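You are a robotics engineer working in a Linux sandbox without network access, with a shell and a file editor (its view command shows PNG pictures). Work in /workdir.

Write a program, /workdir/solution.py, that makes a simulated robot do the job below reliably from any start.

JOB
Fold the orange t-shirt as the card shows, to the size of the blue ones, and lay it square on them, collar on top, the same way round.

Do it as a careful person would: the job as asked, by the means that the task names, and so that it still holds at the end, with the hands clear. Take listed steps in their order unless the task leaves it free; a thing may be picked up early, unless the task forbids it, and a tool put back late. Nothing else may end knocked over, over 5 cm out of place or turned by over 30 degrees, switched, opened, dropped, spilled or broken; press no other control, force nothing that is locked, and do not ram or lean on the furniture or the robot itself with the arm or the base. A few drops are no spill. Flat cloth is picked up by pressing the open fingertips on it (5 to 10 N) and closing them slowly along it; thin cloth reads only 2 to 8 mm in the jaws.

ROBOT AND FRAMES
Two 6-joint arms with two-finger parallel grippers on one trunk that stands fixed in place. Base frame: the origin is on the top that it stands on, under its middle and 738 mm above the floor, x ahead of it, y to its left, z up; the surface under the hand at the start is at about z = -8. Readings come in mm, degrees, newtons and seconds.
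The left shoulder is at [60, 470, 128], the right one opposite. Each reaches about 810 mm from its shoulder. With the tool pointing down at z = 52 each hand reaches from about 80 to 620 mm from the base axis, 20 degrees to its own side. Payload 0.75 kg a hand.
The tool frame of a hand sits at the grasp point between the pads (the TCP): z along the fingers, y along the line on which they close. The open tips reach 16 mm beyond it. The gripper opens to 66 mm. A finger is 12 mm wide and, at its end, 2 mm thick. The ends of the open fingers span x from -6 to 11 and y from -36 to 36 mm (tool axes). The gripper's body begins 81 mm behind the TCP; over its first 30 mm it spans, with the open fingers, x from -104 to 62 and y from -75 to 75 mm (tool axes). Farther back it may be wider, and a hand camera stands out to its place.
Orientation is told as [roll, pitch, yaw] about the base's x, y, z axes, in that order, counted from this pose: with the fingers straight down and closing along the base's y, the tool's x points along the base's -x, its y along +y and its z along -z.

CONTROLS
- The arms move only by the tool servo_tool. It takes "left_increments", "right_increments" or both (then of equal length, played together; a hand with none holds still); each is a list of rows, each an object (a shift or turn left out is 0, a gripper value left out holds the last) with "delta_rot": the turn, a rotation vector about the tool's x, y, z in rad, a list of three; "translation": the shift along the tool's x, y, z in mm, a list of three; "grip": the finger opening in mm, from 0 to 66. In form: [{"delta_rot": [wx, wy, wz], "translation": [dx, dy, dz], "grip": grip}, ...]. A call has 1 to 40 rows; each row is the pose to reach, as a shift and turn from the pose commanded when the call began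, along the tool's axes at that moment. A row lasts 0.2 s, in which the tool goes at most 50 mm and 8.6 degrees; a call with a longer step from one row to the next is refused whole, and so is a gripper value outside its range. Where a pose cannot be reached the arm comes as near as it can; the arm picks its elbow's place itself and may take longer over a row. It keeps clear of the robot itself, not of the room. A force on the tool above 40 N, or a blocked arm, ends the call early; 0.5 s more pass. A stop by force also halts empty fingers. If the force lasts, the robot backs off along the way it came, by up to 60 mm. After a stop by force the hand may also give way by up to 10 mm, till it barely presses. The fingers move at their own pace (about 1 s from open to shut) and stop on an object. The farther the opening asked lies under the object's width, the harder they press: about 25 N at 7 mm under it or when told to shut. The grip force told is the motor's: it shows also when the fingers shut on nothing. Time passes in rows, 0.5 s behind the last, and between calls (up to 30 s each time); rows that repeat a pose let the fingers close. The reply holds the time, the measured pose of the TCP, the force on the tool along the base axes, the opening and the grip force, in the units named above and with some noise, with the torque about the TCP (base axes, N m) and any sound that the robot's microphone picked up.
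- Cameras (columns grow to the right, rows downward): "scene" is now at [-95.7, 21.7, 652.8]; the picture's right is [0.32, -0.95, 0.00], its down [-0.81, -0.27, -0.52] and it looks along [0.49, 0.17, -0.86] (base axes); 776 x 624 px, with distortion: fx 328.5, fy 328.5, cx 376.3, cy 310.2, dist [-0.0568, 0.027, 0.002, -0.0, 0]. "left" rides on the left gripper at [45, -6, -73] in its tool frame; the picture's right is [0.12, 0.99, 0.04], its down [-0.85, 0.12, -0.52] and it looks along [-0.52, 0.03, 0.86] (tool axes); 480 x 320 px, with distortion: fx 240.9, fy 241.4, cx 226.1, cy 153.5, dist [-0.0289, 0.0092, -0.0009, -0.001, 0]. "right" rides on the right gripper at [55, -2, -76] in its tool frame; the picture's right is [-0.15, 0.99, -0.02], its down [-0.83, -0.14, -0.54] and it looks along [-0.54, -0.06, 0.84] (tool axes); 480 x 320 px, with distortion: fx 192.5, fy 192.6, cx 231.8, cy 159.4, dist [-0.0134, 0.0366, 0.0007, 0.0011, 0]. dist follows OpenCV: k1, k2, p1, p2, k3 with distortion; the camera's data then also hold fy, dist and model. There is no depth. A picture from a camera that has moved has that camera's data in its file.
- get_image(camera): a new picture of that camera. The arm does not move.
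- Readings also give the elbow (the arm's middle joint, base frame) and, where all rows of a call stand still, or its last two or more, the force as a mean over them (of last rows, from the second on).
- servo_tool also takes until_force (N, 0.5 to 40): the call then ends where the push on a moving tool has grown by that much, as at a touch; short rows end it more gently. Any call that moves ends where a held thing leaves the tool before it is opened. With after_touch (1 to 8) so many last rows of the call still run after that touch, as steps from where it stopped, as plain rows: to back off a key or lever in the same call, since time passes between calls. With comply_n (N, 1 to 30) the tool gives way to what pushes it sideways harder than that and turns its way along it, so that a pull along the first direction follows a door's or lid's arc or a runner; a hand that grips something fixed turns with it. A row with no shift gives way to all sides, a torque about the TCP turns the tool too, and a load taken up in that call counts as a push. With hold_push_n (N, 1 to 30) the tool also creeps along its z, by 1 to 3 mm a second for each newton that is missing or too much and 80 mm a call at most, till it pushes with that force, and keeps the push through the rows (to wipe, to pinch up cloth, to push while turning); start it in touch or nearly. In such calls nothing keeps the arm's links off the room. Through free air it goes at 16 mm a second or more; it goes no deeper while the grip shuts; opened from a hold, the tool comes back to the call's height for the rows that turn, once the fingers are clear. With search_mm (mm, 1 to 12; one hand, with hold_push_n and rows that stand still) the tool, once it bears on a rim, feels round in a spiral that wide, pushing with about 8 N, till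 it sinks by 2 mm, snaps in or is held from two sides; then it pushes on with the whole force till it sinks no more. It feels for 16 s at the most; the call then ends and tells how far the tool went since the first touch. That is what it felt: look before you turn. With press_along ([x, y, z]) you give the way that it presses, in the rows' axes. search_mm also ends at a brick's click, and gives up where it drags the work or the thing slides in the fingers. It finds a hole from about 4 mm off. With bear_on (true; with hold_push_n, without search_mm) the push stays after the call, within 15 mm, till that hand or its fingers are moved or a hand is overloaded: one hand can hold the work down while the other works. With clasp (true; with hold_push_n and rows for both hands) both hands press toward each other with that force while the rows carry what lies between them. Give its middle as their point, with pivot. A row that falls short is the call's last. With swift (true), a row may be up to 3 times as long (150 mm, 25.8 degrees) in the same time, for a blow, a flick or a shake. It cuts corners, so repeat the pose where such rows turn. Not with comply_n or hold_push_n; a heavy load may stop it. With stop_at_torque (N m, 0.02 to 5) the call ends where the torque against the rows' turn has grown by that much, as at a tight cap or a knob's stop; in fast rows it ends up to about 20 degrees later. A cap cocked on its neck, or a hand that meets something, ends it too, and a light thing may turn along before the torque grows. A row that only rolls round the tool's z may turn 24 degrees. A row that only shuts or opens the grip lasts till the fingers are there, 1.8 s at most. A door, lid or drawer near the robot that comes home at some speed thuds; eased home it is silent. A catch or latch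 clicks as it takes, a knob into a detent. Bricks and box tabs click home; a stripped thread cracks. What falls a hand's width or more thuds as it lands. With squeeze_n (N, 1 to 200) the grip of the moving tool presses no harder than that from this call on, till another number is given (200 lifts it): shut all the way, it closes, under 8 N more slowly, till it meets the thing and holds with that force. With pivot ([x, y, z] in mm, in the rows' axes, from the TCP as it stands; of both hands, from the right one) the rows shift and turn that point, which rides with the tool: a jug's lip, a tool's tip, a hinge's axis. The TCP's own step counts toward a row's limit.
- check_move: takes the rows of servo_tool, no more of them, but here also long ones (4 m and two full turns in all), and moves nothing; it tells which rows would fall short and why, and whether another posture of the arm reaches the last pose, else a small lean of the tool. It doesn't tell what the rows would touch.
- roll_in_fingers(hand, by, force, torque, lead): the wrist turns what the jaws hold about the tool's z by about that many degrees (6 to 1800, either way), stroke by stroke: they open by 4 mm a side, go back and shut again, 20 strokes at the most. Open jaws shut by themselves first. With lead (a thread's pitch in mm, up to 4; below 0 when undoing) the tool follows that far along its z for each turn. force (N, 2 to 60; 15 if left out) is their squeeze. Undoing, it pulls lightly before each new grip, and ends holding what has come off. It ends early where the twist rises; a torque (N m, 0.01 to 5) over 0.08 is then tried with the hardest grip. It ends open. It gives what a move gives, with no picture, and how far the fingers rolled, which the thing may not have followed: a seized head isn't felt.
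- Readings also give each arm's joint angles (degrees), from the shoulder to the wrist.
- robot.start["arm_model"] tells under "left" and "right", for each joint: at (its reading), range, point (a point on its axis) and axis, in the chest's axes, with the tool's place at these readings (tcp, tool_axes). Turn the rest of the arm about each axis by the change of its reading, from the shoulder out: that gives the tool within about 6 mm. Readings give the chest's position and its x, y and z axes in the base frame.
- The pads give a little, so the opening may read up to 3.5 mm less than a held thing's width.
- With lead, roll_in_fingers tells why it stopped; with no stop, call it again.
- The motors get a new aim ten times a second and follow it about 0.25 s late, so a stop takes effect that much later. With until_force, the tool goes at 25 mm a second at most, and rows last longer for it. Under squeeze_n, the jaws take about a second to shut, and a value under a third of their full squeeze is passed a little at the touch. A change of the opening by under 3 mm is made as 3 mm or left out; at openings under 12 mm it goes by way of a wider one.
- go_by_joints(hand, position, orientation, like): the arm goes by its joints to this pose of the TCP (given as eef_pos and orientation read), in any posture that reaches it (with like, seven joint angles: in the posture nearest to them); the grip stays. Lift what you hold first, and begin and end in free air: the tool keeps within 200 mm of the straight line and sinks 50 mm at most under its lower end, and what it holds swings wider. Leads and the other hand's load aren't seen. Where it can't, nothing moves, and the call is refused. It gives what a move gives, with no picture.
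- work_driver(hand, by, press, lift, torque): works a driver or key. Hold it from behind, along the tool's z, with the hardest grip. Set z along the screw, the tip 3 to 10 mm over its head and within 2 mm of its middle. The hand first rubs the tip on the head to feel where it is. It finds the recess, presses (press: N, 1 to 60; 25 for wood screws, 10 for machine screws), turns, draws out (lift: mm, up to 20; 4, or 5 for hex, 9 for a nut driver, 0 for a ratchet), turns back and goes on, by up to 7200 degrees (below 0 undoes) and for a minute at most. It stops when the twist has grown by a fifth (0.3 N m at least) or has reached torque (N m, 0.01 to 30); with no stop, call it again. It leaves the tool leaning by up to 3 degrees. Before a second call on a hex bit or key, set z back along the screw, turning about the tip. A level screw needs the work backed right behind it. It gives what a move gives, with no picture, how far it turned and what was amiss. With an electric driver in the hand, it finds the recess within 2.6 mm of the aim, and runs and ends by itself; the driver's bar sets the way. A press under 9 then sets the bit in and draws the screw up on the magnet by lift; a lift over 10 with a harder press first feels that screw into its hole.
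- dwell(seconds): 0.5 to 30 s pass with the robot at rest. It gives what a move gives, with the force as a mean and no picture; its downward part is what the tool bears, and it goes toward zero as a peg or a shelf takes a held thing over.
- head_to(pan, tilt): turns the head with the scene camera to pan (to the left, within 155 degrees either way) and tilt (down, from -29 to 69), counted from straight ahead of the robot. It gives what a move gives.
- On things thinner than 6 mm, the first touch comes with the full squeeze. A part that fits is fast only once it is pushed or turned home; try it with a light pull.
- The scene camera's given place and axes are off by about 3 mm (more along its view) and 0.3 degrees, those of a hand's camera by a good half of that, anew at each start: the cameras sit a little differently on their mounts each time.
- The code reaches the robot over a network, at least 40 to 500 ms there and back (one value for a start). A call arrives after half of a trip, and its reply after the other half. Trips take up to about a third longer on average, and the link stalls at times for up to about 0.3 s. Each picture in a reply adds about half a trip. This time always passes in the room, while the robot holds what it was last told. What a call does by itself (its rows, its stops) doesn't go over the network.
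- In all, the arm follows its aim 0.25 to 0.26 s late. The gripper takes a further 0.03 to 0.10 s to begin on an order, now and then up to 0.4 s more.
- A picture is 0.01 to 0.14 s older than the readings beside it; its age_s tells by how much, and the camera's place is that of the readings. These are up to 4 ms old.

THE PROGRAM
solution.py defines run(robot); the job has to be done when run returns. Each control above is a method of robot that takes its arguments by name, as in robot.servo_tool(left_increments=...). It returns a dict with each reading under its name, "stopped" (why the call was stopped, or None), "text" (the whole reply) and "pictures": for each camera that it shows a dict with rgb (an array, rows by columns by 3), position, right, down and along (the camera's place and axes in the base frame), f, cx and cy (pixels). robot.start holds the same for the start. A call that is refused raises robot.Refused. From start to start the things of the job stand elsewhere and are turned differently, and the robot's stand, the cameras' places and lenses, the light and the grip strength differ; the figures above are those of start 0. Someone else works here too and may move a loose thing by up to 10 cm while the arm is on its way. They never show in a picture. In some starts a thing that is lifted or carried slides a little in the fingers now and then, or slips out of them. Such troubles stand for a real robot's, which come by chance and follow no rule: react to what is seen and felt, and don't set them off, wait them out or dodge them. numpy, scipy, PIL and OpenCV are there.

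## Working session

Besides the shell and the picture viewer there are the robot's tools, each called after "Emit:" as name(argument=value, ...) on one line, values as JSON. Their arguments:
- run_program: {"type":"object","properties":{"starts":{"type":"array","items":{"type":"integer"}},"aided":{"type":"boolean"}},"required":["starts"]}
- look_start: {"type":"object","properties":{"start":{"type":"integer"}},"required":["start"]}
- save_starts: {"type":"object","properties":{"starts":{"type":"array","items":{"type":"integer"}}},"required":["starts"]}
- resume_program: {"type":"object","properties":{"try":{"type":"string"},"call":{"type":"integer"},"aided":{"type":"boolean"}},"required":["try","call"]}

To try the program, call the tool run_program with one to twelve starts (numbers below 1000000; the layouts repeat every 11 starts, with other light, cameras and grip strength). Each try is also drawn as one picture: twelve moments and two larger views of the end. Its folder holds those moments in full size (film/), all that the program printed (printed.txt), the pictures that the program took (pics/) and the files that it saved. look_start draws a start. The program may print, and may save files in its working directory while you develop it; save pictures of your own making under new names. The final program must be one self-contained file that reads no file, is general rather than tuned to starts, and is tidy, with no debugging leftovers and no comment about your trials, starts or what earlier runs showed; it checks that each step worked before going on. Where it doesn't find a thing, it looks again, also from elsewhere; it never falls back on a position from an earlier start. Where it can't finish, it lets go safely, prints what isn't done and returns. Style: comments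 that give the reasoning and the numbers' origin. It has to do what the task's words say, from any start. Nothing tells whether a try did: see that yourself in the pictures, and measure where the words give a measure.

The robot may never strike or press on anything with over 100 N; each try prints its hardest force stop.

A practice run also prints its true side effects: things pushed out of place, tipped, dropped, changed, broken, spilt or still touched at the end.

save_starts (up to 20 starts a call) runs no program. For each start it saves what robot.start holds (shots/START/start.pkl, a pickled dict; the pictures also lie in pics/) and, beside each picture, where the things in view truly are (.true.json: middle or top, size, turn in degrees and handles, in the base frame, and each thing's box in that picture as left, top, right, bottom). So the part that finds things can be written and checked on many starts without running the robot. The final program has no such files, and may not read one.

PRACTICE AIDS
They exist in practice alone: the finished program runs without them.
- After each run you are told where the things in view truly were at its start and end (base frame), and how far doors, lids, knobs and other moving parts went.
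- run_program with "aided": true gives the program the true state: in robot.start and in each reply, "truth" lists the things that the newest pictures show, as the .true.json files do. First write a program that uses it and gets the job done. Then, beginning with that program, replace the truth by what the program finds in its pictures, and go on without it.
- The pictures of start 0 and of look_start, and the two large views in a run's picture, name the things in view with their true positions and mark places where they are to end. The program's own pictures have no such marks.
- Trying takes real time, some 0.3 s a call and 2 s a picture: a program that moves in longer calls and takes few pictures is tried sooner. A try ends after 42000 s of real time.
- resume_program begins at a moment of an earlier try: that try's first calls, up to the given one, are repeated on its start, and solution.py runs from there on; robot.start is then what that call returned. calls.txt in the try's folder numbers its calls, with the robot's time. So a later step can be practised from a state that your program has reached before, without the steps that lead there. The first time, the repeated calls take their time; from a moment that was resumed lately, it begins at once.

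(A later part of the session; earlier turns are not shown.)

View /workdir/pics/a.png

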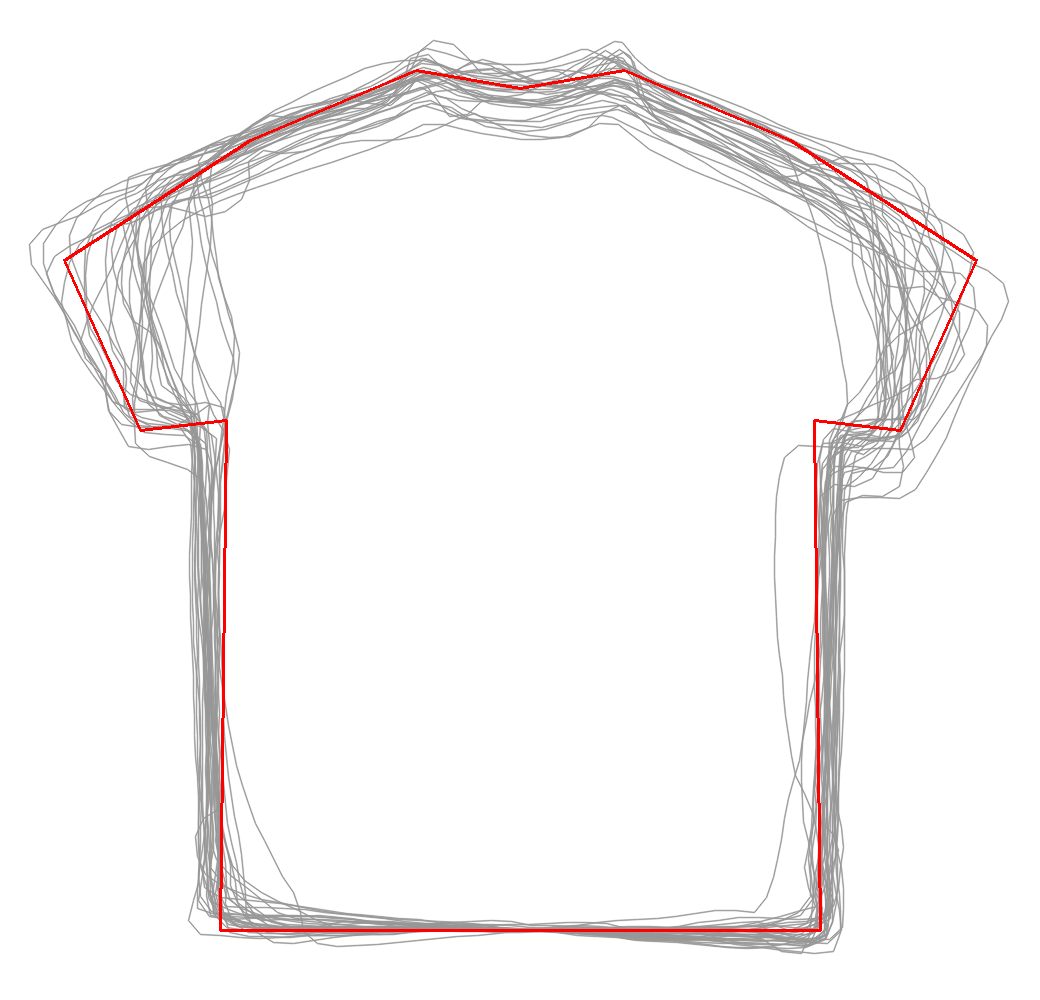

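```bash
cd /workdir && ls . src dev && wc -l src/*.py && cat src/10_geometry.py src/20_arms.py
```

```text
.:
dev
pics
runs
shots
solution.py
src
start0

dev:
b1.py
b2.py
b3.py
b4.py
build.sh
cam.py
data.py
exp2.py
exp3.py
exp4.py
exp5.py
fit1.py
fit2.py
half.npy
ids.py
lib.py
lib0.py
lib1.py
looks.py
mock.py
mocktest.py
pile2.py
reach2.py
res.py
runmock.py
seq.py
sh2.py
sheet.py
src_010
src_011
trace.py
util.py
wide.py

src:
10_geometry.py
20_arms.py
30_vision.py
40_handling.py
50_spreading.py
60_folding.py
   60 src/10_geometry.py
  233 src/20_arms.py
  206 src/30_vision.py
  188 src/40_handling.py
  178 src/50_spreading.py
   98 src/60_folding.py
  963 total
import itertools
from collections import namedtuple

import cv2
import numpy as np
from scipy import ndimage
from scipy.spatial.transform import Rotation

# ---------------------------------------------------------------------------
# Geometry.  Lengths are in mm and angles in degrees, in the base frame.
# ---------------------------------------------------------------------------


def unit(v):
    v = np.asarray(v, float)
    return v / max(np.linalg.norm(v), 1e-9)


def dist(a, b):
    return np.linalg.norm(np.asarray(a, float) - b, axis=-1)


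def heading(v):
    return np.degrees(np.arctan2(v[1], v[0]))


def toward(angle):
    return np.array([np.cos(np.radians(angle)), np.sin(np.radians(angle))])


def left_of(v):
    return np.array([-v[1], v[0]], float)


def wrap(angle, period=360):
    return (angle + period / 2) % period - period / 2


def at(xy, z):
    return np.array([xy[0], xy[1], z], float)


class Frame:
    """Level axes of a shirt: u runs along its middle toward the collar, v to the left of that."""

    def __init__(self, origin, along):
        self.origin, self.along = np.asarray(origin, float), unit(along)
        self.across = left_of(self.along)

    def place(self, u, v):
        return self.origin + u * self.along + v * self.across

    def local(self, points):
        return (points - self.origin) @ self.along, (points - self.origin) @ self.across


class Trouble(Exception):
    """A step did not work; the caller lets go, looks again and goes on from what it sees."""


# ---------------------------------------------------------------------------
# The arms.  A hand's aim is [x, y, z, yaw, lean x, lean y, opening]: the point
# between the fingertips, the turn about the vertical, and the way and angle in
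# which the fingers point off the vertical.
# ---------------------------------------------------------------------------

HANDS = ("left", "right")
SIDE = {"left": 1, "right": -1}
OTHER = {"left": "right", "right": "left"}
SHOULDER = {hand: np.array([60.0, 470.0 * SIDE[hand], 128.0]) for hand in HANDS}
UPPER_ARM, FOREARM, WRIST = 305.9, 300.0, 200.0    # distances of the joint points in arm_model
TIP = 16.0                                         # the fingertips reach this far beyond the TCP
DOWN = np.diag([-1.0, 1.0, -1.0])                  # the tool's axes at orientation [0, 0, 0]
MARGIN = 20.0                                      # the robot itself keeps about 15 mm between its parts
MAST_RADIUS = 30.0                                 # the trunk, as the scene camera shows it
# Balls (x, y, z in tool axes from the TCP, radius) that cover fingers, rail, cameras and wrist.
HAND_BALLS = np.array([[0, -25, -10, 14], [0, 25, -10, 14], [0, -35, -55, 20], [0, 35, -55, 20],
                       [0, -52, -105, 30], [0, 0, -105, 32], [0, 52, -105, 30], [50, 0, -78, 20],
                       [-45, 0, -115, 30], [-78, 0, -110, 32], [0, 0, -150, 40], [0, 0, -200, 40]], float)


def tool_turn(aim):
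    return Rotation.from_rotvec([aim[5], -aim[4], 0.0], degrees=True) * Rotation.from_euler("z", aim[3], degrees=True)


def aim_of(tip, turn, yaw, opening):
    """The aim with this turn of the tool; of its equal yaws, the one nearest to the given one."""
    fingers = turn.apply([0.0, 0.0, -1.0])
    lean = unit(fingers[:2]) * np.degrees(np.arccos(np.clip(-fingers[2], -1, 1)))
    upright = Rotation.from_rotvec([-lean[1], lean[0], 0.0], degrees=True) * turn
    return np.array([*tip, yaw + wrap(heading(upright.apply([1.0, 0.0, 0.0])) - yaw), *lean, opening])


def pitched(aim, lean):
    """The aim turned as a whole about a level line through the fingertips."""
    return aim_of(aim[:3], Rotation.from_rotvec([lean[1], -lean[0], 0.0], degrees=True) * tool_turn(aim), aim[3], aim[6])


def tool_axes(aim):
    return tool_turn(aim).as_matrix() @ DOWN


def tool_pose(aim):
    axes = tool_axes(aim)
    return aim[:3] - TIP * axes[:, 2], axes


def outward(hand, point):
    """The level direction in which the arm points when its hand is at this point."""
    return unit(np.asarray(point, float)[:2] - SHOULDER[hand][:2])


def elbow(hand, aim):
    """Where the elbow is for this aim, or None if a joint would come within about 5 degrees of its end."""
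    axes = tool_axes(aim)
    wrist = aim[:3] - (WRIST + TIP) * axes[:, 2] - SHOULDER[hand]
    out, span = np.hypot(wrist[0], wrist[1]), np.linalg.norm(wrist)
    # A nearly straight elbow shows its friction as a force of 25 N, so it is kept for when leaning does not suffice.
    if not (out > 70 and 130 < span < min(560 + 1.3 * np.hypot(aim[4], aim[5]), UPPER_ARM + FOREARM - 11)):
        return None
    slope = np.arctan2(out, wrist[2]) - np.arccos((UPPER_ARM**2 + span**2 - FOREARM**2) / (2 * UPPER_ARM * span))
    joint = UPPER_ARM * at(np.sin(slope) * wrist[:2] / out, np.cos(slope))
    forearm = (wrist - joint) / FOREARM
    hinge = unit(np.cross(forearm, axes[:, 2]))
    bend, roll = np.degrees(np.arccos(np.clip([forearm @ axes[:, 2], hinge[:2] @ left_of(wrist[:2] / out)], -1, 1)))
    twist = heading([hinge @ axes[:, 1], np.cross(axes[:, 1], hinge) @ axes[:, 2]])
    twist += 360 * round((aim[3] - heading(wrist) - twist) / 360)    # the yaw counts whole turns too
    # A nearly straight wrist is avoided too: the forearm would have to spin there.
    if np.degrees(slope) < 78 and 14 < bend < 121 and roll < 80 and abs(twist) < 168:
        return SHOULDER[hand] + joint
    return None


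def within_reach(hand, aim):
    """The aim with the least extra lean that the arm needs to get there, or None."""
    out = outward(hand, aim)
    for extra in sorted(range(-60, 100, 2), key=abs):
        leant = aim.copy()
        leant[4:6] += extra * out
        if elbow(hand, leant) is not None:
            return leant
    return None


def balls(hand, aim):
    """Balls in the base frame that cover this hand and its forearm."""
    tcp, axes = tool_pose(aim)
    centres = tcp + HAND_BALLS[:, :3] @ axes.T
    forearm = np.linspace(centres[-1], elbow(hand, aim), 7)[1:]
    return np.vstack([np.column_stack([centres, HAND_BALLS[:, 3]]), np.column_stack([forearm, np.full(6, 35.0)])])


def gap(a, b):
    return (dist(a[:, None, :3], b[None, :, :3]) - a[:, None, 3] - b[None, :, 3]).min()


def mast_gap(a):
    return (np.hypot(a[:, 0], a[:, 1]) - a[:, 3]).min() - MAST_RADIUS


def give(hand, point):
    """mm by which the soft arm yields to 1 N from below; it grows with the square of the lever."""
    return dist(point[:2], SHOULDER[hand][:2]) ** 2 / 3.5e5


class Arms:
    """Moves both hands through absolute aims and keeps track of the commanded poses."""

    def __init__(self, robot):
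        self.robot = robot
        self.reply = robot.start
        self.aim = {hand: self.measured(hand) for hand in HANDS}
        self.unsure = set(HANDS)    # hands whose commanded pose is known only as well as it is measured

    def opening(self, hand):
        return self.reply[hand + "_opening"]

    def measured(self, hand):
        turn = Rotation.from_euler("xyz", self.reply[hand + "_orientation"], degrees=True)
        tip = np.array(self.reply[hand + "_eef_pos"]) + turn.apply([0.0, 0.0, -TIP])
        return aim_of(tip, turn, heading(outward(hand, tip)), np.clip(self.opening(hand), 0, 66))

    def jump(self, hand, aim):
        """Goes to an aim by the joints, which also makes the commanded pose exactly known."""
        tcp, axes = tool_pose(aim)
        angles = Rotation.from_matrix(axes @ DOWN).as_euler("xyz", degrees=True)
        self.reply = self.robot.go_by_joints(hand=hand, position=tcp.tolist(), orientation=angles.tolist())
        self.aim[hand][:6] = (self.measured(hand) if self.reply["stopped"] else aim)[:6]
        if not self.reply["stopped"]:
            self.unsure.discard(hand)

    def go(self, *legs, **options):
        """Plays legs one after the other.  A leg maps hands to aims and may give "step"
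        (mm a row at most) and "rows" (so many at least); an empty leg waits for one row."""
        hands = [hand for hand in HANDS if any(hand in leg for leg in legs)]
        rows = [{hand: self.aim[hand] for hand in hands}]
        for leg in legs:
            rows += self._rows(rows[-1], leg, 3 if options.get("swift") else 1)
        g = min(gap(*(balls(hand, within_reach(hand, row.get(hand, self.aim[hand]))) for hand in HANDS)) for row in rows[::2])  #DEV
        m = min(mast_gap(balls(hand, row[hand])) for row in rows[1:] for hand in row) if len(rows) > 1 and hands else 99  #DEV
        if g < 10 or m < 8: log('GAP', g, m)  #DEV
        for first in range(1, len(rows), 40):
            self._play(rows[first:first + 40], options)

    def can_follow(self, hand, aims):
        """Whether one hand can go on through these aims without a joint reaching its end or meeting the trunk."""
        rows = [{hand: self.aim[hand]}]
        try:
            for aim in aims:
                rows += self._rows(rows[-1], {hand: aim, "step": 25}, 1)
        except Trouble:
            return False
        return min(mast_gap(balls(hand, row[hand])) for row in rows[1:]) > MARGIN

    @staticmethod
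    def _rows(start, leg, haste):
        def reach(hand, aim):
            leant = within_reach(hand, np.array(aim, float))
            if leant is None:
                raise Trouble(f"the {hand} hand cannot reach {np.round(aim[:3])}")
            return leant

        def stride(a, b):
            # A row may shift by 50 mm and turn by 8.6 degrees.
            (p, r), (q, s) = tool_pose(a), tool_pose(b)
            turn = np.degrees(Rotation.from_matrix(r.T @ s).magnitude())
            return max(dist(p, q) / leg.get("step", 48 * haste), turn / (8.3 * haste))

        end = {hand: reach(hand, leg.get(hand, aim)) for hand, aim in start.items()}
        count = max(leg.get("rows", 1), *(int(np.ceil(stride(start[hand], end[hand]))) for hand in start))
        for count in (count + more for more in (0, 1, 2, 4, 7, 12, 20)):
            rows = [{hand: reach(hand, aim + (end[hand] - aim) * k / count) for hand, aim in start.items()}
                    for k in range(1, count + 1)]
            if all(stride(a[hand], b[hand]) <= 1 for a, b in zip([start] + rows, rows) for hand in start):
                return rows
        raise Trouble("there is no smooth way for the hands")

    def _play(self, rows, options):
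        increments = {}
        for hand in rows[0]:
            origin, axes = tool_pose(self.aim[hand])
            increments[hand + "_increments"] = [
                {"translation": (axes.T @ (tool_pose(row[hand])[0] - origin)).tolist(),
                 "delta_rot": Rotation.from_matrix(axes.T @ tool_axes(row[hand])).as_rotvec().tolist(),
                 "grip": float(np.clip(row[hand][6], 0, 66))} for row in rows]
        self.reply = self.robot.servo_tool(**increments, **options)
        for hand, aim in rows[-1].items():
            self.aim[hand] = aim.copy()
        if self.reply["stopped"] or "out of reach" in self.reply["text"]:
            # After a stop the robot takes the measured pose as the commanded one.
            for hand in rows[0]:
                self.aim[hand][:6] = self.measured(hand)[:6]
                self.unsure.add(hand)
            raise Trouble(self.reply["stopped"] or "an arm fell short of its aim")


def changed(aim, to=None, by=(0, 0, 0), z=None, yaw=None, lean=None, grip=None):
    """A copy of an aim with some of its parts replaced."""
    aim = np.array(aim, float)
    if to is not None:
        aim[:len(to)] = to
    for where, value in ((2, z), (3, yaw), (slice(4, 6), lean), (6, grip)):
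        if value is not None:
            aim[where] = value
    aim[:3] += by
    return aim


def postures(hand, point, closing, slack):
    """Ways to stand both fingertips level at a point, closing along a direction give or take
    slack degrees, as (cost, aim, balls), the best first.  Only a lean about the closing line
    keeps the tips level; beyond 32 degrees the hand's camera or motor comes too near the table."""
    arm, found = heading(outward(hand, point)), []
    for off, flip in itertools.product(np.arange(-slack, slack + 1, 15), (90, -90)):
        yaw = arm + wrap(heading(closing) + off + flip - arm)
        for lean in range(-32, 33, 8):
            aim = np.array([*point, yaw, *(lean * toward(yaw)), 0.0])
            if abs(yaw - arm) < 125 and all(elbow(hand, changed(aim, by=[0, 0, dz])) is not None for dz in (-10, 15)):
                body = balls(hand, aim)
                if mast_gap(body) > MARGIN:
                    found.append((abs(off) + 0.6 * abs(lean) + 0.1 * abs(yaw - arm), aim, body))
    return sorted(found, key=lambda way: way[0])


def best_postures(ways):
    """Of each hand's postures, the cheapest pair in which the hands clear each other,
    as (cost, {hand: aim}); (inf, None) if there is none."""
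    for left, right in sorted(itertools.product(*ways), key=lambda pair: pair[0][0] + pair[1][0])[:4000]:
        if gap(left[2], right[2]) > MARGIN:
            return left[0] + right[0], {"left": left[1], "right": right[1]}
    return np.inf, None
```

```bash
cd /workdir && cat src/30_vision.py
```

```text
# ---------------------------------------------------------------------------
# Seeing.  Pictures are redrawn as maps of a level plane, 1 mm a pixel, with x
# upward and y to the left.
# ---------------------------------------------------------------------------

MAP_X, MAP_Y = 660, 620        # the far and the left border of a map
MAP_SHAPE = (720, 1240)
HEM = 295.0                    # the width of the shirt's body as the scene camera shows it spread


def project(picture, points):
    """The pixels at which a camera sees points of the base frame."""
    rays = np.asarray(points, float) - picture["position"]
    depth = np.maximum(rays @ picture["along"], 1.0)
    x, y = rays @ picture["right"] / depth, rays @ picture["down"] / depth
    k1, k2, p1, p2, k3 = picture["dist"]
    r2 = x * x + y * y
    radial = 1 + r2 * (k1 + r2 * (k2 + r2 * k3))
    return np.stack([picture["cx"] + picture["f"] * (x * radial + 2 * p1 * x * y + p2 * (r2 + 2 * x * x)),
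                     picture["cy"] + picture["fy"] * (y * radial + 2 * p2 * x * y + p1 * (r2 + 2 * y * y))], -1)


def plane_view(picture, corner, shape, z):
    """What a picture shows of the plane at height z, from its far left corner on; black outside the picture."""
    rows, columns = np.indices(shape)
    pixels = project(picture, np.stack([corner[0] - rows, corner[1] - columns, np.full(shape, z)], -1))
    pixels = pixels.astype(np.float32)
    rgb = cv2.remap(picture["rgb"].astype(np.float32), pixels[..., 0], pixels[..., 1], cv2.INTER_LINEAR)
    return cv2.GaussianBlur(rgb, (0, 0), 1)


def table_colour(rgb, share):
    """The colour of the brightest share of a view: the white table's, in this camera and light."""
    sample = rgb[::5, ::5].reshape(-1, 3).astype(np.float32)
    light = sample.sum(1)
    return np.maximum(np.median(sample[light >= np.quantile(light, 1 - share)], 0), 1)


def level_map(picture, z):
    """The scene camera's map of the plane at height z, with the colours scaled so that the table is (1, 1, 1)."""
    rgb = plane_view(picture, (MAP_X, MAP_Y), MAP_SHAPE, z)
    return rgb / table_colour(rgb[MAP_X - 520:MAP_X - 60, MAP_Y - 360:MAP_Y + 360], 0.4)


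def places(mask):
    """Base-frame x and y of a mask's pixels."""
    return np.column_stack([MAP_X - rows, MAP_Y - columns]).astype(float)


def value_at(image, points):
    points = np.asarray(points, float)
    rows = np.clip(np.round(MAP_X - points[..., 0]).astype(int), 0, MAP_SHAPE[0] - 1)
    columns = np.clip(np.round(MAP_Y - points[..., 1]).astype(int), 0, MAP_SHAPE[1] - 1)
    return image[rows, columns]


def disc(radius):
    return cv2.getStructuringElement(cv2.MORPH_ELLIPSE, (2 * radius + 1, 2 * radius + 1))


def largest(mask):
    """The largest patch of a mask, with its holes filled."""
    mask = cv2.morphologyEx(mask.astype(np.uint8), cv2.MORPH_OPEN, disc(2))
    count, labels, stats, _ = cv2.connectedComponentsWithStats(mask)
    if count < 2:
        return np.zeros(mask.shape, bool)
    return ndimage.binary_fill_holes(labels == 1 + stats[1:, cv2.CC_STAT_AREA].argmax())


def is_orange(colours):
    # The cloth's blue is about a quarter of its red; the table's, also in the cloth's warm shadow, over 3/4.
    red, green, blue = np.moveaxis(colours, -1, 0)
    return (blue < 0.58 * red) & (green < 0.84 * red) & (red > 0.13)


def is_blue(colours):
    red, green, blue = np.moveaxis(colours, -1, 0)
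    return (red < 0.75 * blue) & (green < 0.92 * blue) & (blue > 0.24)


class Shirt:
    """What one picture shows of the orange shirt, taken to lie at height z."""

    def __init__(self, picture, z):
        self.picture, self.z = picture, z
        self.colours = level_map(picture, z)
        self.orange = is_orange(self.colours)
        self.mask = largest(self.orange)
        self.points = places(self.mask)
        self.area = len(self.points)
        self.distance = cv2.distanceTransform((~self.mask).astype(np.uint8), cv2.DIST_L2, 5)

    def pointing(self, tip):
        """The direction in which the cloth ends at this point of its border."""
        return unit(tip - self.points[dist(self.points, tip) < 45].mean(0))

    def farthest(self, direction, near=None, radius=50):
        """The cloth's outermost point in a direction, if wanted among those that are near a place."""
        away = np.zeros(self.area) if near is None else dist(self.points, near)
        points = self.points[away < away.min() + radius]
        reach = points @ unit(direction)
        return points[reach > reach.max() - 2].mean(0)

    def print_area(self):
        """How much of the front's white print, about 5000 mm2 in all, is in view."""
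        return np.count_nonzero(largest(self.mask & ~self.orange & (self.colours.min(2) > 0.6)))

    def notch(self, a, b):
        """How far the cloth falls back from the line between two of its points."""
        return value_at(self.distance, np.linspace(a, b, 60)).max()

    def hem(self):
        """The hem's corners, the left one first as seen from outside, or None.
        The hem is the only straight edge of its length that ends in two corners."""
        hull = cv2.convexHull(self.points.astype(np.float32))[:, 0]
        found = []
        for angle in range(0, 360, 6):
            left, right = (hull[np.argmax(hull @ toward(angle + turn))] for turn in (-27, 27))
            misfit = abs(dist(left, right) - HEM) / 15
            if misfit < 4:
                frame = Frame(left, left_of(right - left))
                bulge = -frame.local(hull)[0].min()
                # Next to a corner the cloth does not spread much beyond it.
                u, v = frame.local(self.points[::7])
                flare = max(v[u < 60].max(), -v[u < 60].min() - dist(left, right))
                misfit += bulge / 15 + self.notch(left, right) / 7 + max(flare - 30, 0) / 10
                found.append((misfit + max(250 - u.max(), 0) / 20, angle, left, right))
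        return min(found)[2:] if found and min(found)[0] < 5 else None


def hand_camera_shift(picture, shirt, point, z):
    """By how much a hand's own camera sees the cloth round a point shifted against the scene camera's map;
    None if the two disagree.  The hand's camera shares the errors of its arm's readings, so they drop out."""
    half, search = 45, 24
    view = plane_view(picture, point + half, (2 * half + 1,) * 2, z) / table_colour(picture["rgb"], 0.1)
    cloth = is_orange(view)
    table = ~cloth & (view.mean(2) > 0.4)    # the black fingers count as neither
    weights = (cloth.astype(np.float32) - table) * np.exp(-((np.indices(cloth.shape) - half) ** 2).sum(0) / 1200)
    steps = np.moveaxis(half + search - np.indices((2 * (half + search) + 1,) * 2), 0, -1)
    mapped = 2 * value_at(shirt.orange, point + steps).astype(np.float32) - 1
    agreement = cv2.matchTemplate(mapped, weights.astype(np.float32), cv2.TM_CCORR) / max(abs(weights).sum(), 1)
    shifts = np.moveaxis(np.indices(agreement.shape) - search, 0, -1)
    # Along a straight edge all shifts fit alike; the smallest is taken.
    best = np.unravel_index(np.argmax(agreement - (shifts**2).sum(2) / 6000), agreement.shape)
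    return shifts[best].astype(float) if agreement[best] > 0.7 else None


def border(stations, values, low, high):
    """The greatest value in each 4 mm wide strip of stations between low and high."""
    count = max(1, int((high - low) // 4))
    inside = (stations >= low) & (stations < low + 4 * count - 1e-6)
    tops = np.full(count, values.min())
    np.maximum.at(tops, ((stations[inside] - low) // 4).astype(int), values[inside])
    return tops


class Oblong(Frame):
    """The rectangle that a folded shirt's edges follow; the origin is the middle of the edge opposite the collar."""

    def __init__(self, points, along):
        super().__init__(points.mean(0), along)
        for _ in range(3):
            u, v = self.local(points)
            left, right = (border(u, side * v, 0.65 * u.min(), 0.65 * u.max()) for side in (1, -1))
            bottom, top = (np.median(border(v, side * u, 0.7 * v.min(), 0.7 * v.max())) for side in (-1, 1))
            slope = np.polyfit(4 * np.arange(len(left)), (left - right) / 2, 1)[0]
            self.width, self.length = np.median(left + right), top + bottom
            super().__init__(self.place((top - bottom) / 2, np.median(left - right) / 2),
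                             self.along + slope * self.across)
        self.points, self.middle = points, self.origin
        self.origin = self.place(-self.length / 2, 0)


def find_pile(picture, table):
    """The top blue shirt, or None.  Its rounded edges are widest about 26 mm above the table."""
    colours = level_map(picture, table + 26)
    mask = largest(is_blue(colours))
    points = places(mask)
    if len(points) < 20000:
        return None
    box = cv2.boxPoints(cv2.minAreaRect(points.astype(np.float32)))
    along = unit(max(box[1] - box[0], box[2] - box[1], key=np.linalg.norm))
    # The collar is the only narrow dark band on it.
    shade = cv2.morphologyEx(cv2.GaussianBlur(colours.sum(2), (0, 0), 2), cv2.MORPH_BLACKHAT, disc(14))
    shade[ndimage.distance_transform_edt(mask) < 14] = 0
    collar = places(shade >= np.sort(shade[mask])[-1000]).mean(0)
    return Oblong(points, along * np.sign((collar - points.mean(0)) @ along))


class Spread(Frame):
    """The shirt lying open, hem toward the robot; the origin is the middle of the hem."""

    def __init__(self, shirt):
        body = Oblong(shirt.points[shirt.points[:, 0] < shirt.points[:, 0].min() + 240], [1, 0])
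        u, v = body.local(shirt.points)
        # The collar's two points, about 104 mm apart, stand out from the line of the shoulders.
        top = np.maximum(border(v, u, -120, 120), 0.7 * u.max())
        peaks = ndimage.gaussian_filter1d(top, 1, mode="nearest") - ndimage.gaussian_filter1d(top, 4, mode="nearest")
        neck = 21 + np.argmax(peaks[8:26] + peaks[34:52])
        super().__init__(body.origin, body.place(top[neck], 4 * neck - 118) - body.origin)
        self.width, self.length = body.width, top[neck]
        u, v = self.local(shirt.points)
        self.sleeves = {side: (side * v).max() for side in (1, -1)}    # how far they reach from the middle
```

```bash
cd /workdir && cat src/40_handling.py
```

```text
# ---------------------------------------------------------------------------
# Handling cloth: the moves that all steps of the job are made of.
# ---------------------------------------------------------------------------

TRAVEL_Z = 115.0    # fingertips at this height pass over the heap and the pile

# Where the fingertips meet on the cloth and how they get there.  In a scoop the inner finger pins
# the cloth down at that point, and the outer one comes along the table in the direction of closing.
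Grip = namedtuple("Grip", "point closing opening scoop")


def corner_grip(shirt, tip, depth=14, opening=44):
    """The fingers straddle a corner and pleat up all its layers.  The less cloth
    stands out beyond the grip, the less can stay folded over when it is laid down."""
    out = shirt.pointing(tip)
    return Grip(tip - depth * out, left_of(out), opening, False)


def edge_grip(edge, inward, depth):
    """The fingers take an edge by its two faces, which leaves no pleat in it."""
    return Grip(edge + depth * inward, inward, min(depth + 16, 66), True)


def parked(hand):
    """An aim beside the work, out of the scene camera's way."""
    return np.array([300.0, 440.0 * SIDE[hand], 230.0, 0.0, 0.0, 0.0, 50.0])


def clear_of_mast(hand, aim):
    """The aim, leant so far that the hand's body stays off the trunk."""
    for extra in range(0, 45, 2):
        leant = within_reach(hand, changed(aim, lean=aim[4:6] - extra * unit(aim[:2])))
        if leant is not None and mast_gap(balls(hand, leant)) > MARGIN:
            return leant
    raise Trouble(f"the {hand} hand cannot get to {np.round(aim[:3])}")


def apart(aims):
    """The aims, with two hands leant away from each other as far as their bodies need."""
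    if len(aims) == 1:
        return aims
    for extra in range(0, 60, 4):
        leant = {hand: clear_of_mast(hand, changed(aim, lean=aim[4:6] + extra * unit(aims[OTHER[hand]][:2] - aim[:2])))
                 for hand, aim in aims.items()}
        if gap(*(balls(hand, aim) for hand, aim in leant.items())) > MARGIN:
            return leant
    raise Trouble("the hands would be in each other's way")


class Handling:
    pinch_options = {}  #DEV
    def __init__(self, robot):
        self.robot = robot
        self.arms = Arms(robot)
        self.table = 0.0    # height of the table
        self.floor = {}     # the same, as each arm reads it

    def picture(self, camera="scene"):
        return self.robot.get_image(camera=camera)["pictures"][camera]

    def look(self, height=4):
        """The shirt as it lies now, its border taken to be this far above the table."""
        return Shirt(self.picture(), self.table + height)

    def park(self, hands=HANDS):
        arms = self.arms
        rise = {hand: changed(arms.aim[hand], z=TRAVEL_Z) for hand in hands if arms.aim[hand][2] < TRAVEL_Z - 30}
        smooth = [hand for hand in hands if arms.can_follow(hand, [rise.get(hand, arms.aim[hand]), parked(hand)])]
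        if rise or smooth:
            arms.go(rise, {hand: parked(hand) for hand in smooth})
        for hand in hands:
            if hand in arms.unsure or hand not in smooth:
                arms.jump(hand, parked(hand))

    def hover(self, aims, above=32):
        """Brings the hands over their aims.  Returns the aims, shifted against what the soft joints miss."""
        arms = self.arms
        arms.go(apart({hand: clear_of_mast(hand, changed(aim, z=max(TRAVEL_Z, aim[2] + 70))) for hand, aim in aims.items()}),
                {hand: changed(aim, by=[0, 0, above]) for hand, aim in aims.items()})
        misses = {hand: aim[:2] - arms.measured(hand)[:2] for hand, aim in aims.items()}
        if max(np.linalg.norm(miss) for miss in misses.values()) > 25:
            arms.unsure.update(aims)
            raise Trouble("a hand did not get to its place")
        return {hand: changed(aim, by=at(0.7 * misses[hand], 0)) for hand, aim in aims.items()}

    def correction(self, hand, shirt, point):
        """From a point of the scene camera's map to where a hovering hand's own camera sees it."""
        shift = hand_camera_shift(self.picture(hand), shirt, point, shirt.z - self.table + self.floor[hand])
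        self.robot.note(shift, point)  #DEV
        if shift is None:
            raise Trouble("the shirt is not where it was seen")
        return shift

    def stances(self, grips, slack):
        """The cost and the aims for these grips; a hand without one stays where it is."""
        return best_postures([postures(hand, at(grips[hand].point, self.floor[hand]), grips[hand].closing, slack)
                              if hand in grips else [(0, None, balls(hand, within_reach(hand, self.arms.aim[hand])))]
                              for hand in HANDS])

    def pinch(self, shirt, grips, slack=45, lift=30, aims=None):
        """Pinches up cloth from the table with one hand or both.  Returns the hand cameras' corrections."""
        for g in grips.values(): self.robot.mark(g.point - g.closing * g.opening * (1 if g.scoop else .5), g.point + g.closing * g.opening * (0 if g.scoop else .5))  #DEV
        aims = aims or self.stances(grips, slack)[1]
        if aims is None:
            raise Trouble("the cloth is out of reach there")
        sweeps, starts = {}, {}
        for hand, grip in grips.items():
            line = left_of(toward(aims[hand][3]))
            inward = grip.scoop * line * np.sign(line @ grip.closing)
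            # Tilted by 5 degrees, the outer finger is on the table when the inner one is on the cloth.
            sweeps[hand] = inward * grip.opening / 2
            starts[hand] = changed(aims[hand], by=at(-sweeps[hand], 0), lean=aims[hand][4:6] + 5 * inward, grip=grip.opening)
        starts = self.hover(starts, shirt.z - self.table + 30)
        shifts = {hand: self.correction(hand, shirt, grip.point - sweeps[hand]) for hand, grip in grips.items()}

        def closing(share, height):
            """The aims with the fingers so far shut; at height 0 they press with 5 N."""
            return {hand: clear_of_mast(hand, changed(aim, by=at(shifts[hand] + share * sweeps[hand], height - 5 * give(hand, aim)
                                                                + (1 - share) * aim[6] / 2 * max(abs(tool_axes(aim)[2, 1]) - 0.087, 0)),
                                                      grip=(1 - share) * aim[6])) for hand, aim in starts.items()}

        self.arms.go({**closing(0, 1.5), "rows": 3}, closing(0.2, 0), closing(0.5, -1), closing(0.8, -1), closing(1, 0),
                     closing(1, 1.5), closing(1, 3), {**closing(1, lift), "rows": 2}, **self.pinch_options)
        self.check_hold(grips)
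        return shifts

    def check_hold(self, hands):
        for hand in hands:
            if self.arms.opening(hand) < 1.0:    # cloth reads 2 mm or more, empty jaws 0
                raise Trouble(f"the {hand} hand holds nothing")

    def let_go(self, hands, away=None, opening=30):
        """Opens, draws the fingers off the cloth and parks."""
        aims = {hand: self.arms.aim[hand] for hand in hands}
        away = away or {hand: np.zeros(2) for hand in hands}
        self.arms.go(*[{hand: changed(aim, by=at(share * away[hand], rise), grip=opening) for hand, aim in aims.items()}
                       for share, rise in ((0, 1.5), (0.2, 3), (0.6, 6), (1, 30), (1, 78))])
        self.park(hands)

    def carried(self, hand, point, turn=0.0, lean=0.0):
        """The aim that takes a holding hand to a point, as upright as it can be, turned as far as its wrist allows."""
        arm = heading(outward(hand, point))
        yaw = arm + np.clip(self.arms.aim[hand][3] + turn - arm, -160, 160)
        return clear_of_mast(hand, changed(self.arms.aim[hand], to=point, yaw=yaw, lean=lean))

    def tilted(self, hand, point, lean, turn=0.0, ground=0.0):
        """Like carried, with as much of a lean as keeps the hand's body above the ground."""
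        for share in np.linspace(1, 0, 11):
            aim = self.carried(hand, point, turn, share * lean)
            body = balls(hand, aim)[4:]
            if (body[:, 2] - body[:, 3]).min() > self.floor[hand] + ground + 18:
                break
        return aim

    def span(self):
        """From the right hand's aim to the left one's."""
        return self.arms.aim["left"][:2] - self.arms.aim["right"][:2]

    def pair(self, middle, z, width, angle=90.0):
        """Aims for both hands, the left one lying from the right one in the direction angle."""
        turn = wrap(angle - heading(self.span()))
        return apart({hand: self.carried(hand, at(middle + SIDE[hand] * width / 2 * toward(angle), self.floor[hand] + z),
                                         turn) for hand in HANDS})

    def lift_pair(self, middle, z, angle=90.0):
        """Lifts what both hands hold, then swings them round each other at a constant distance."""
        start = (self.arms.aim["left"][:3] + self.arms.aim["right"][:3]) / 2
        width, first = dist(self.arms.aim["left"][:3], self.arms.aim["right"][:3]), heading(self.span())
        self.arms.go(*[self.pair(start[:2] + share * (middle - start[:2]), start[2] + rise * (z - start[2]),
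                                 width, first + share * wrap(angle - first))
                       for share, rise in ((0.15, 0.4), (0.55, 0.8), (1, 1))])
        self.check_hold(HANDS)

    def stretch(self, limit):
        """Draws the hands apart till the cloth holds the soft arms back.  Returns their distance then."""
        arms, lags = self.arms, []
        while True:
            width = np.linalg.norm(self.span())
            reached = dist(arms.measured("left")[:2], arms.measured("right")[:2])
            lags.append(width - reached)
            # Friction alone leaves the hands up to about 14 mm short.
            if lags[-1] > max(min(lags), 12) + 9 or width >= limit - 1:
                log('stretch', width, reached)  #DEV
                return reached
            step = at(unit(self.span()) * min(20, (limit - width) / 2), 0)
            arms.go({hand: changed(arms.aim[hand], by=SIDE[hand] * step) for hand in HANDS})
```

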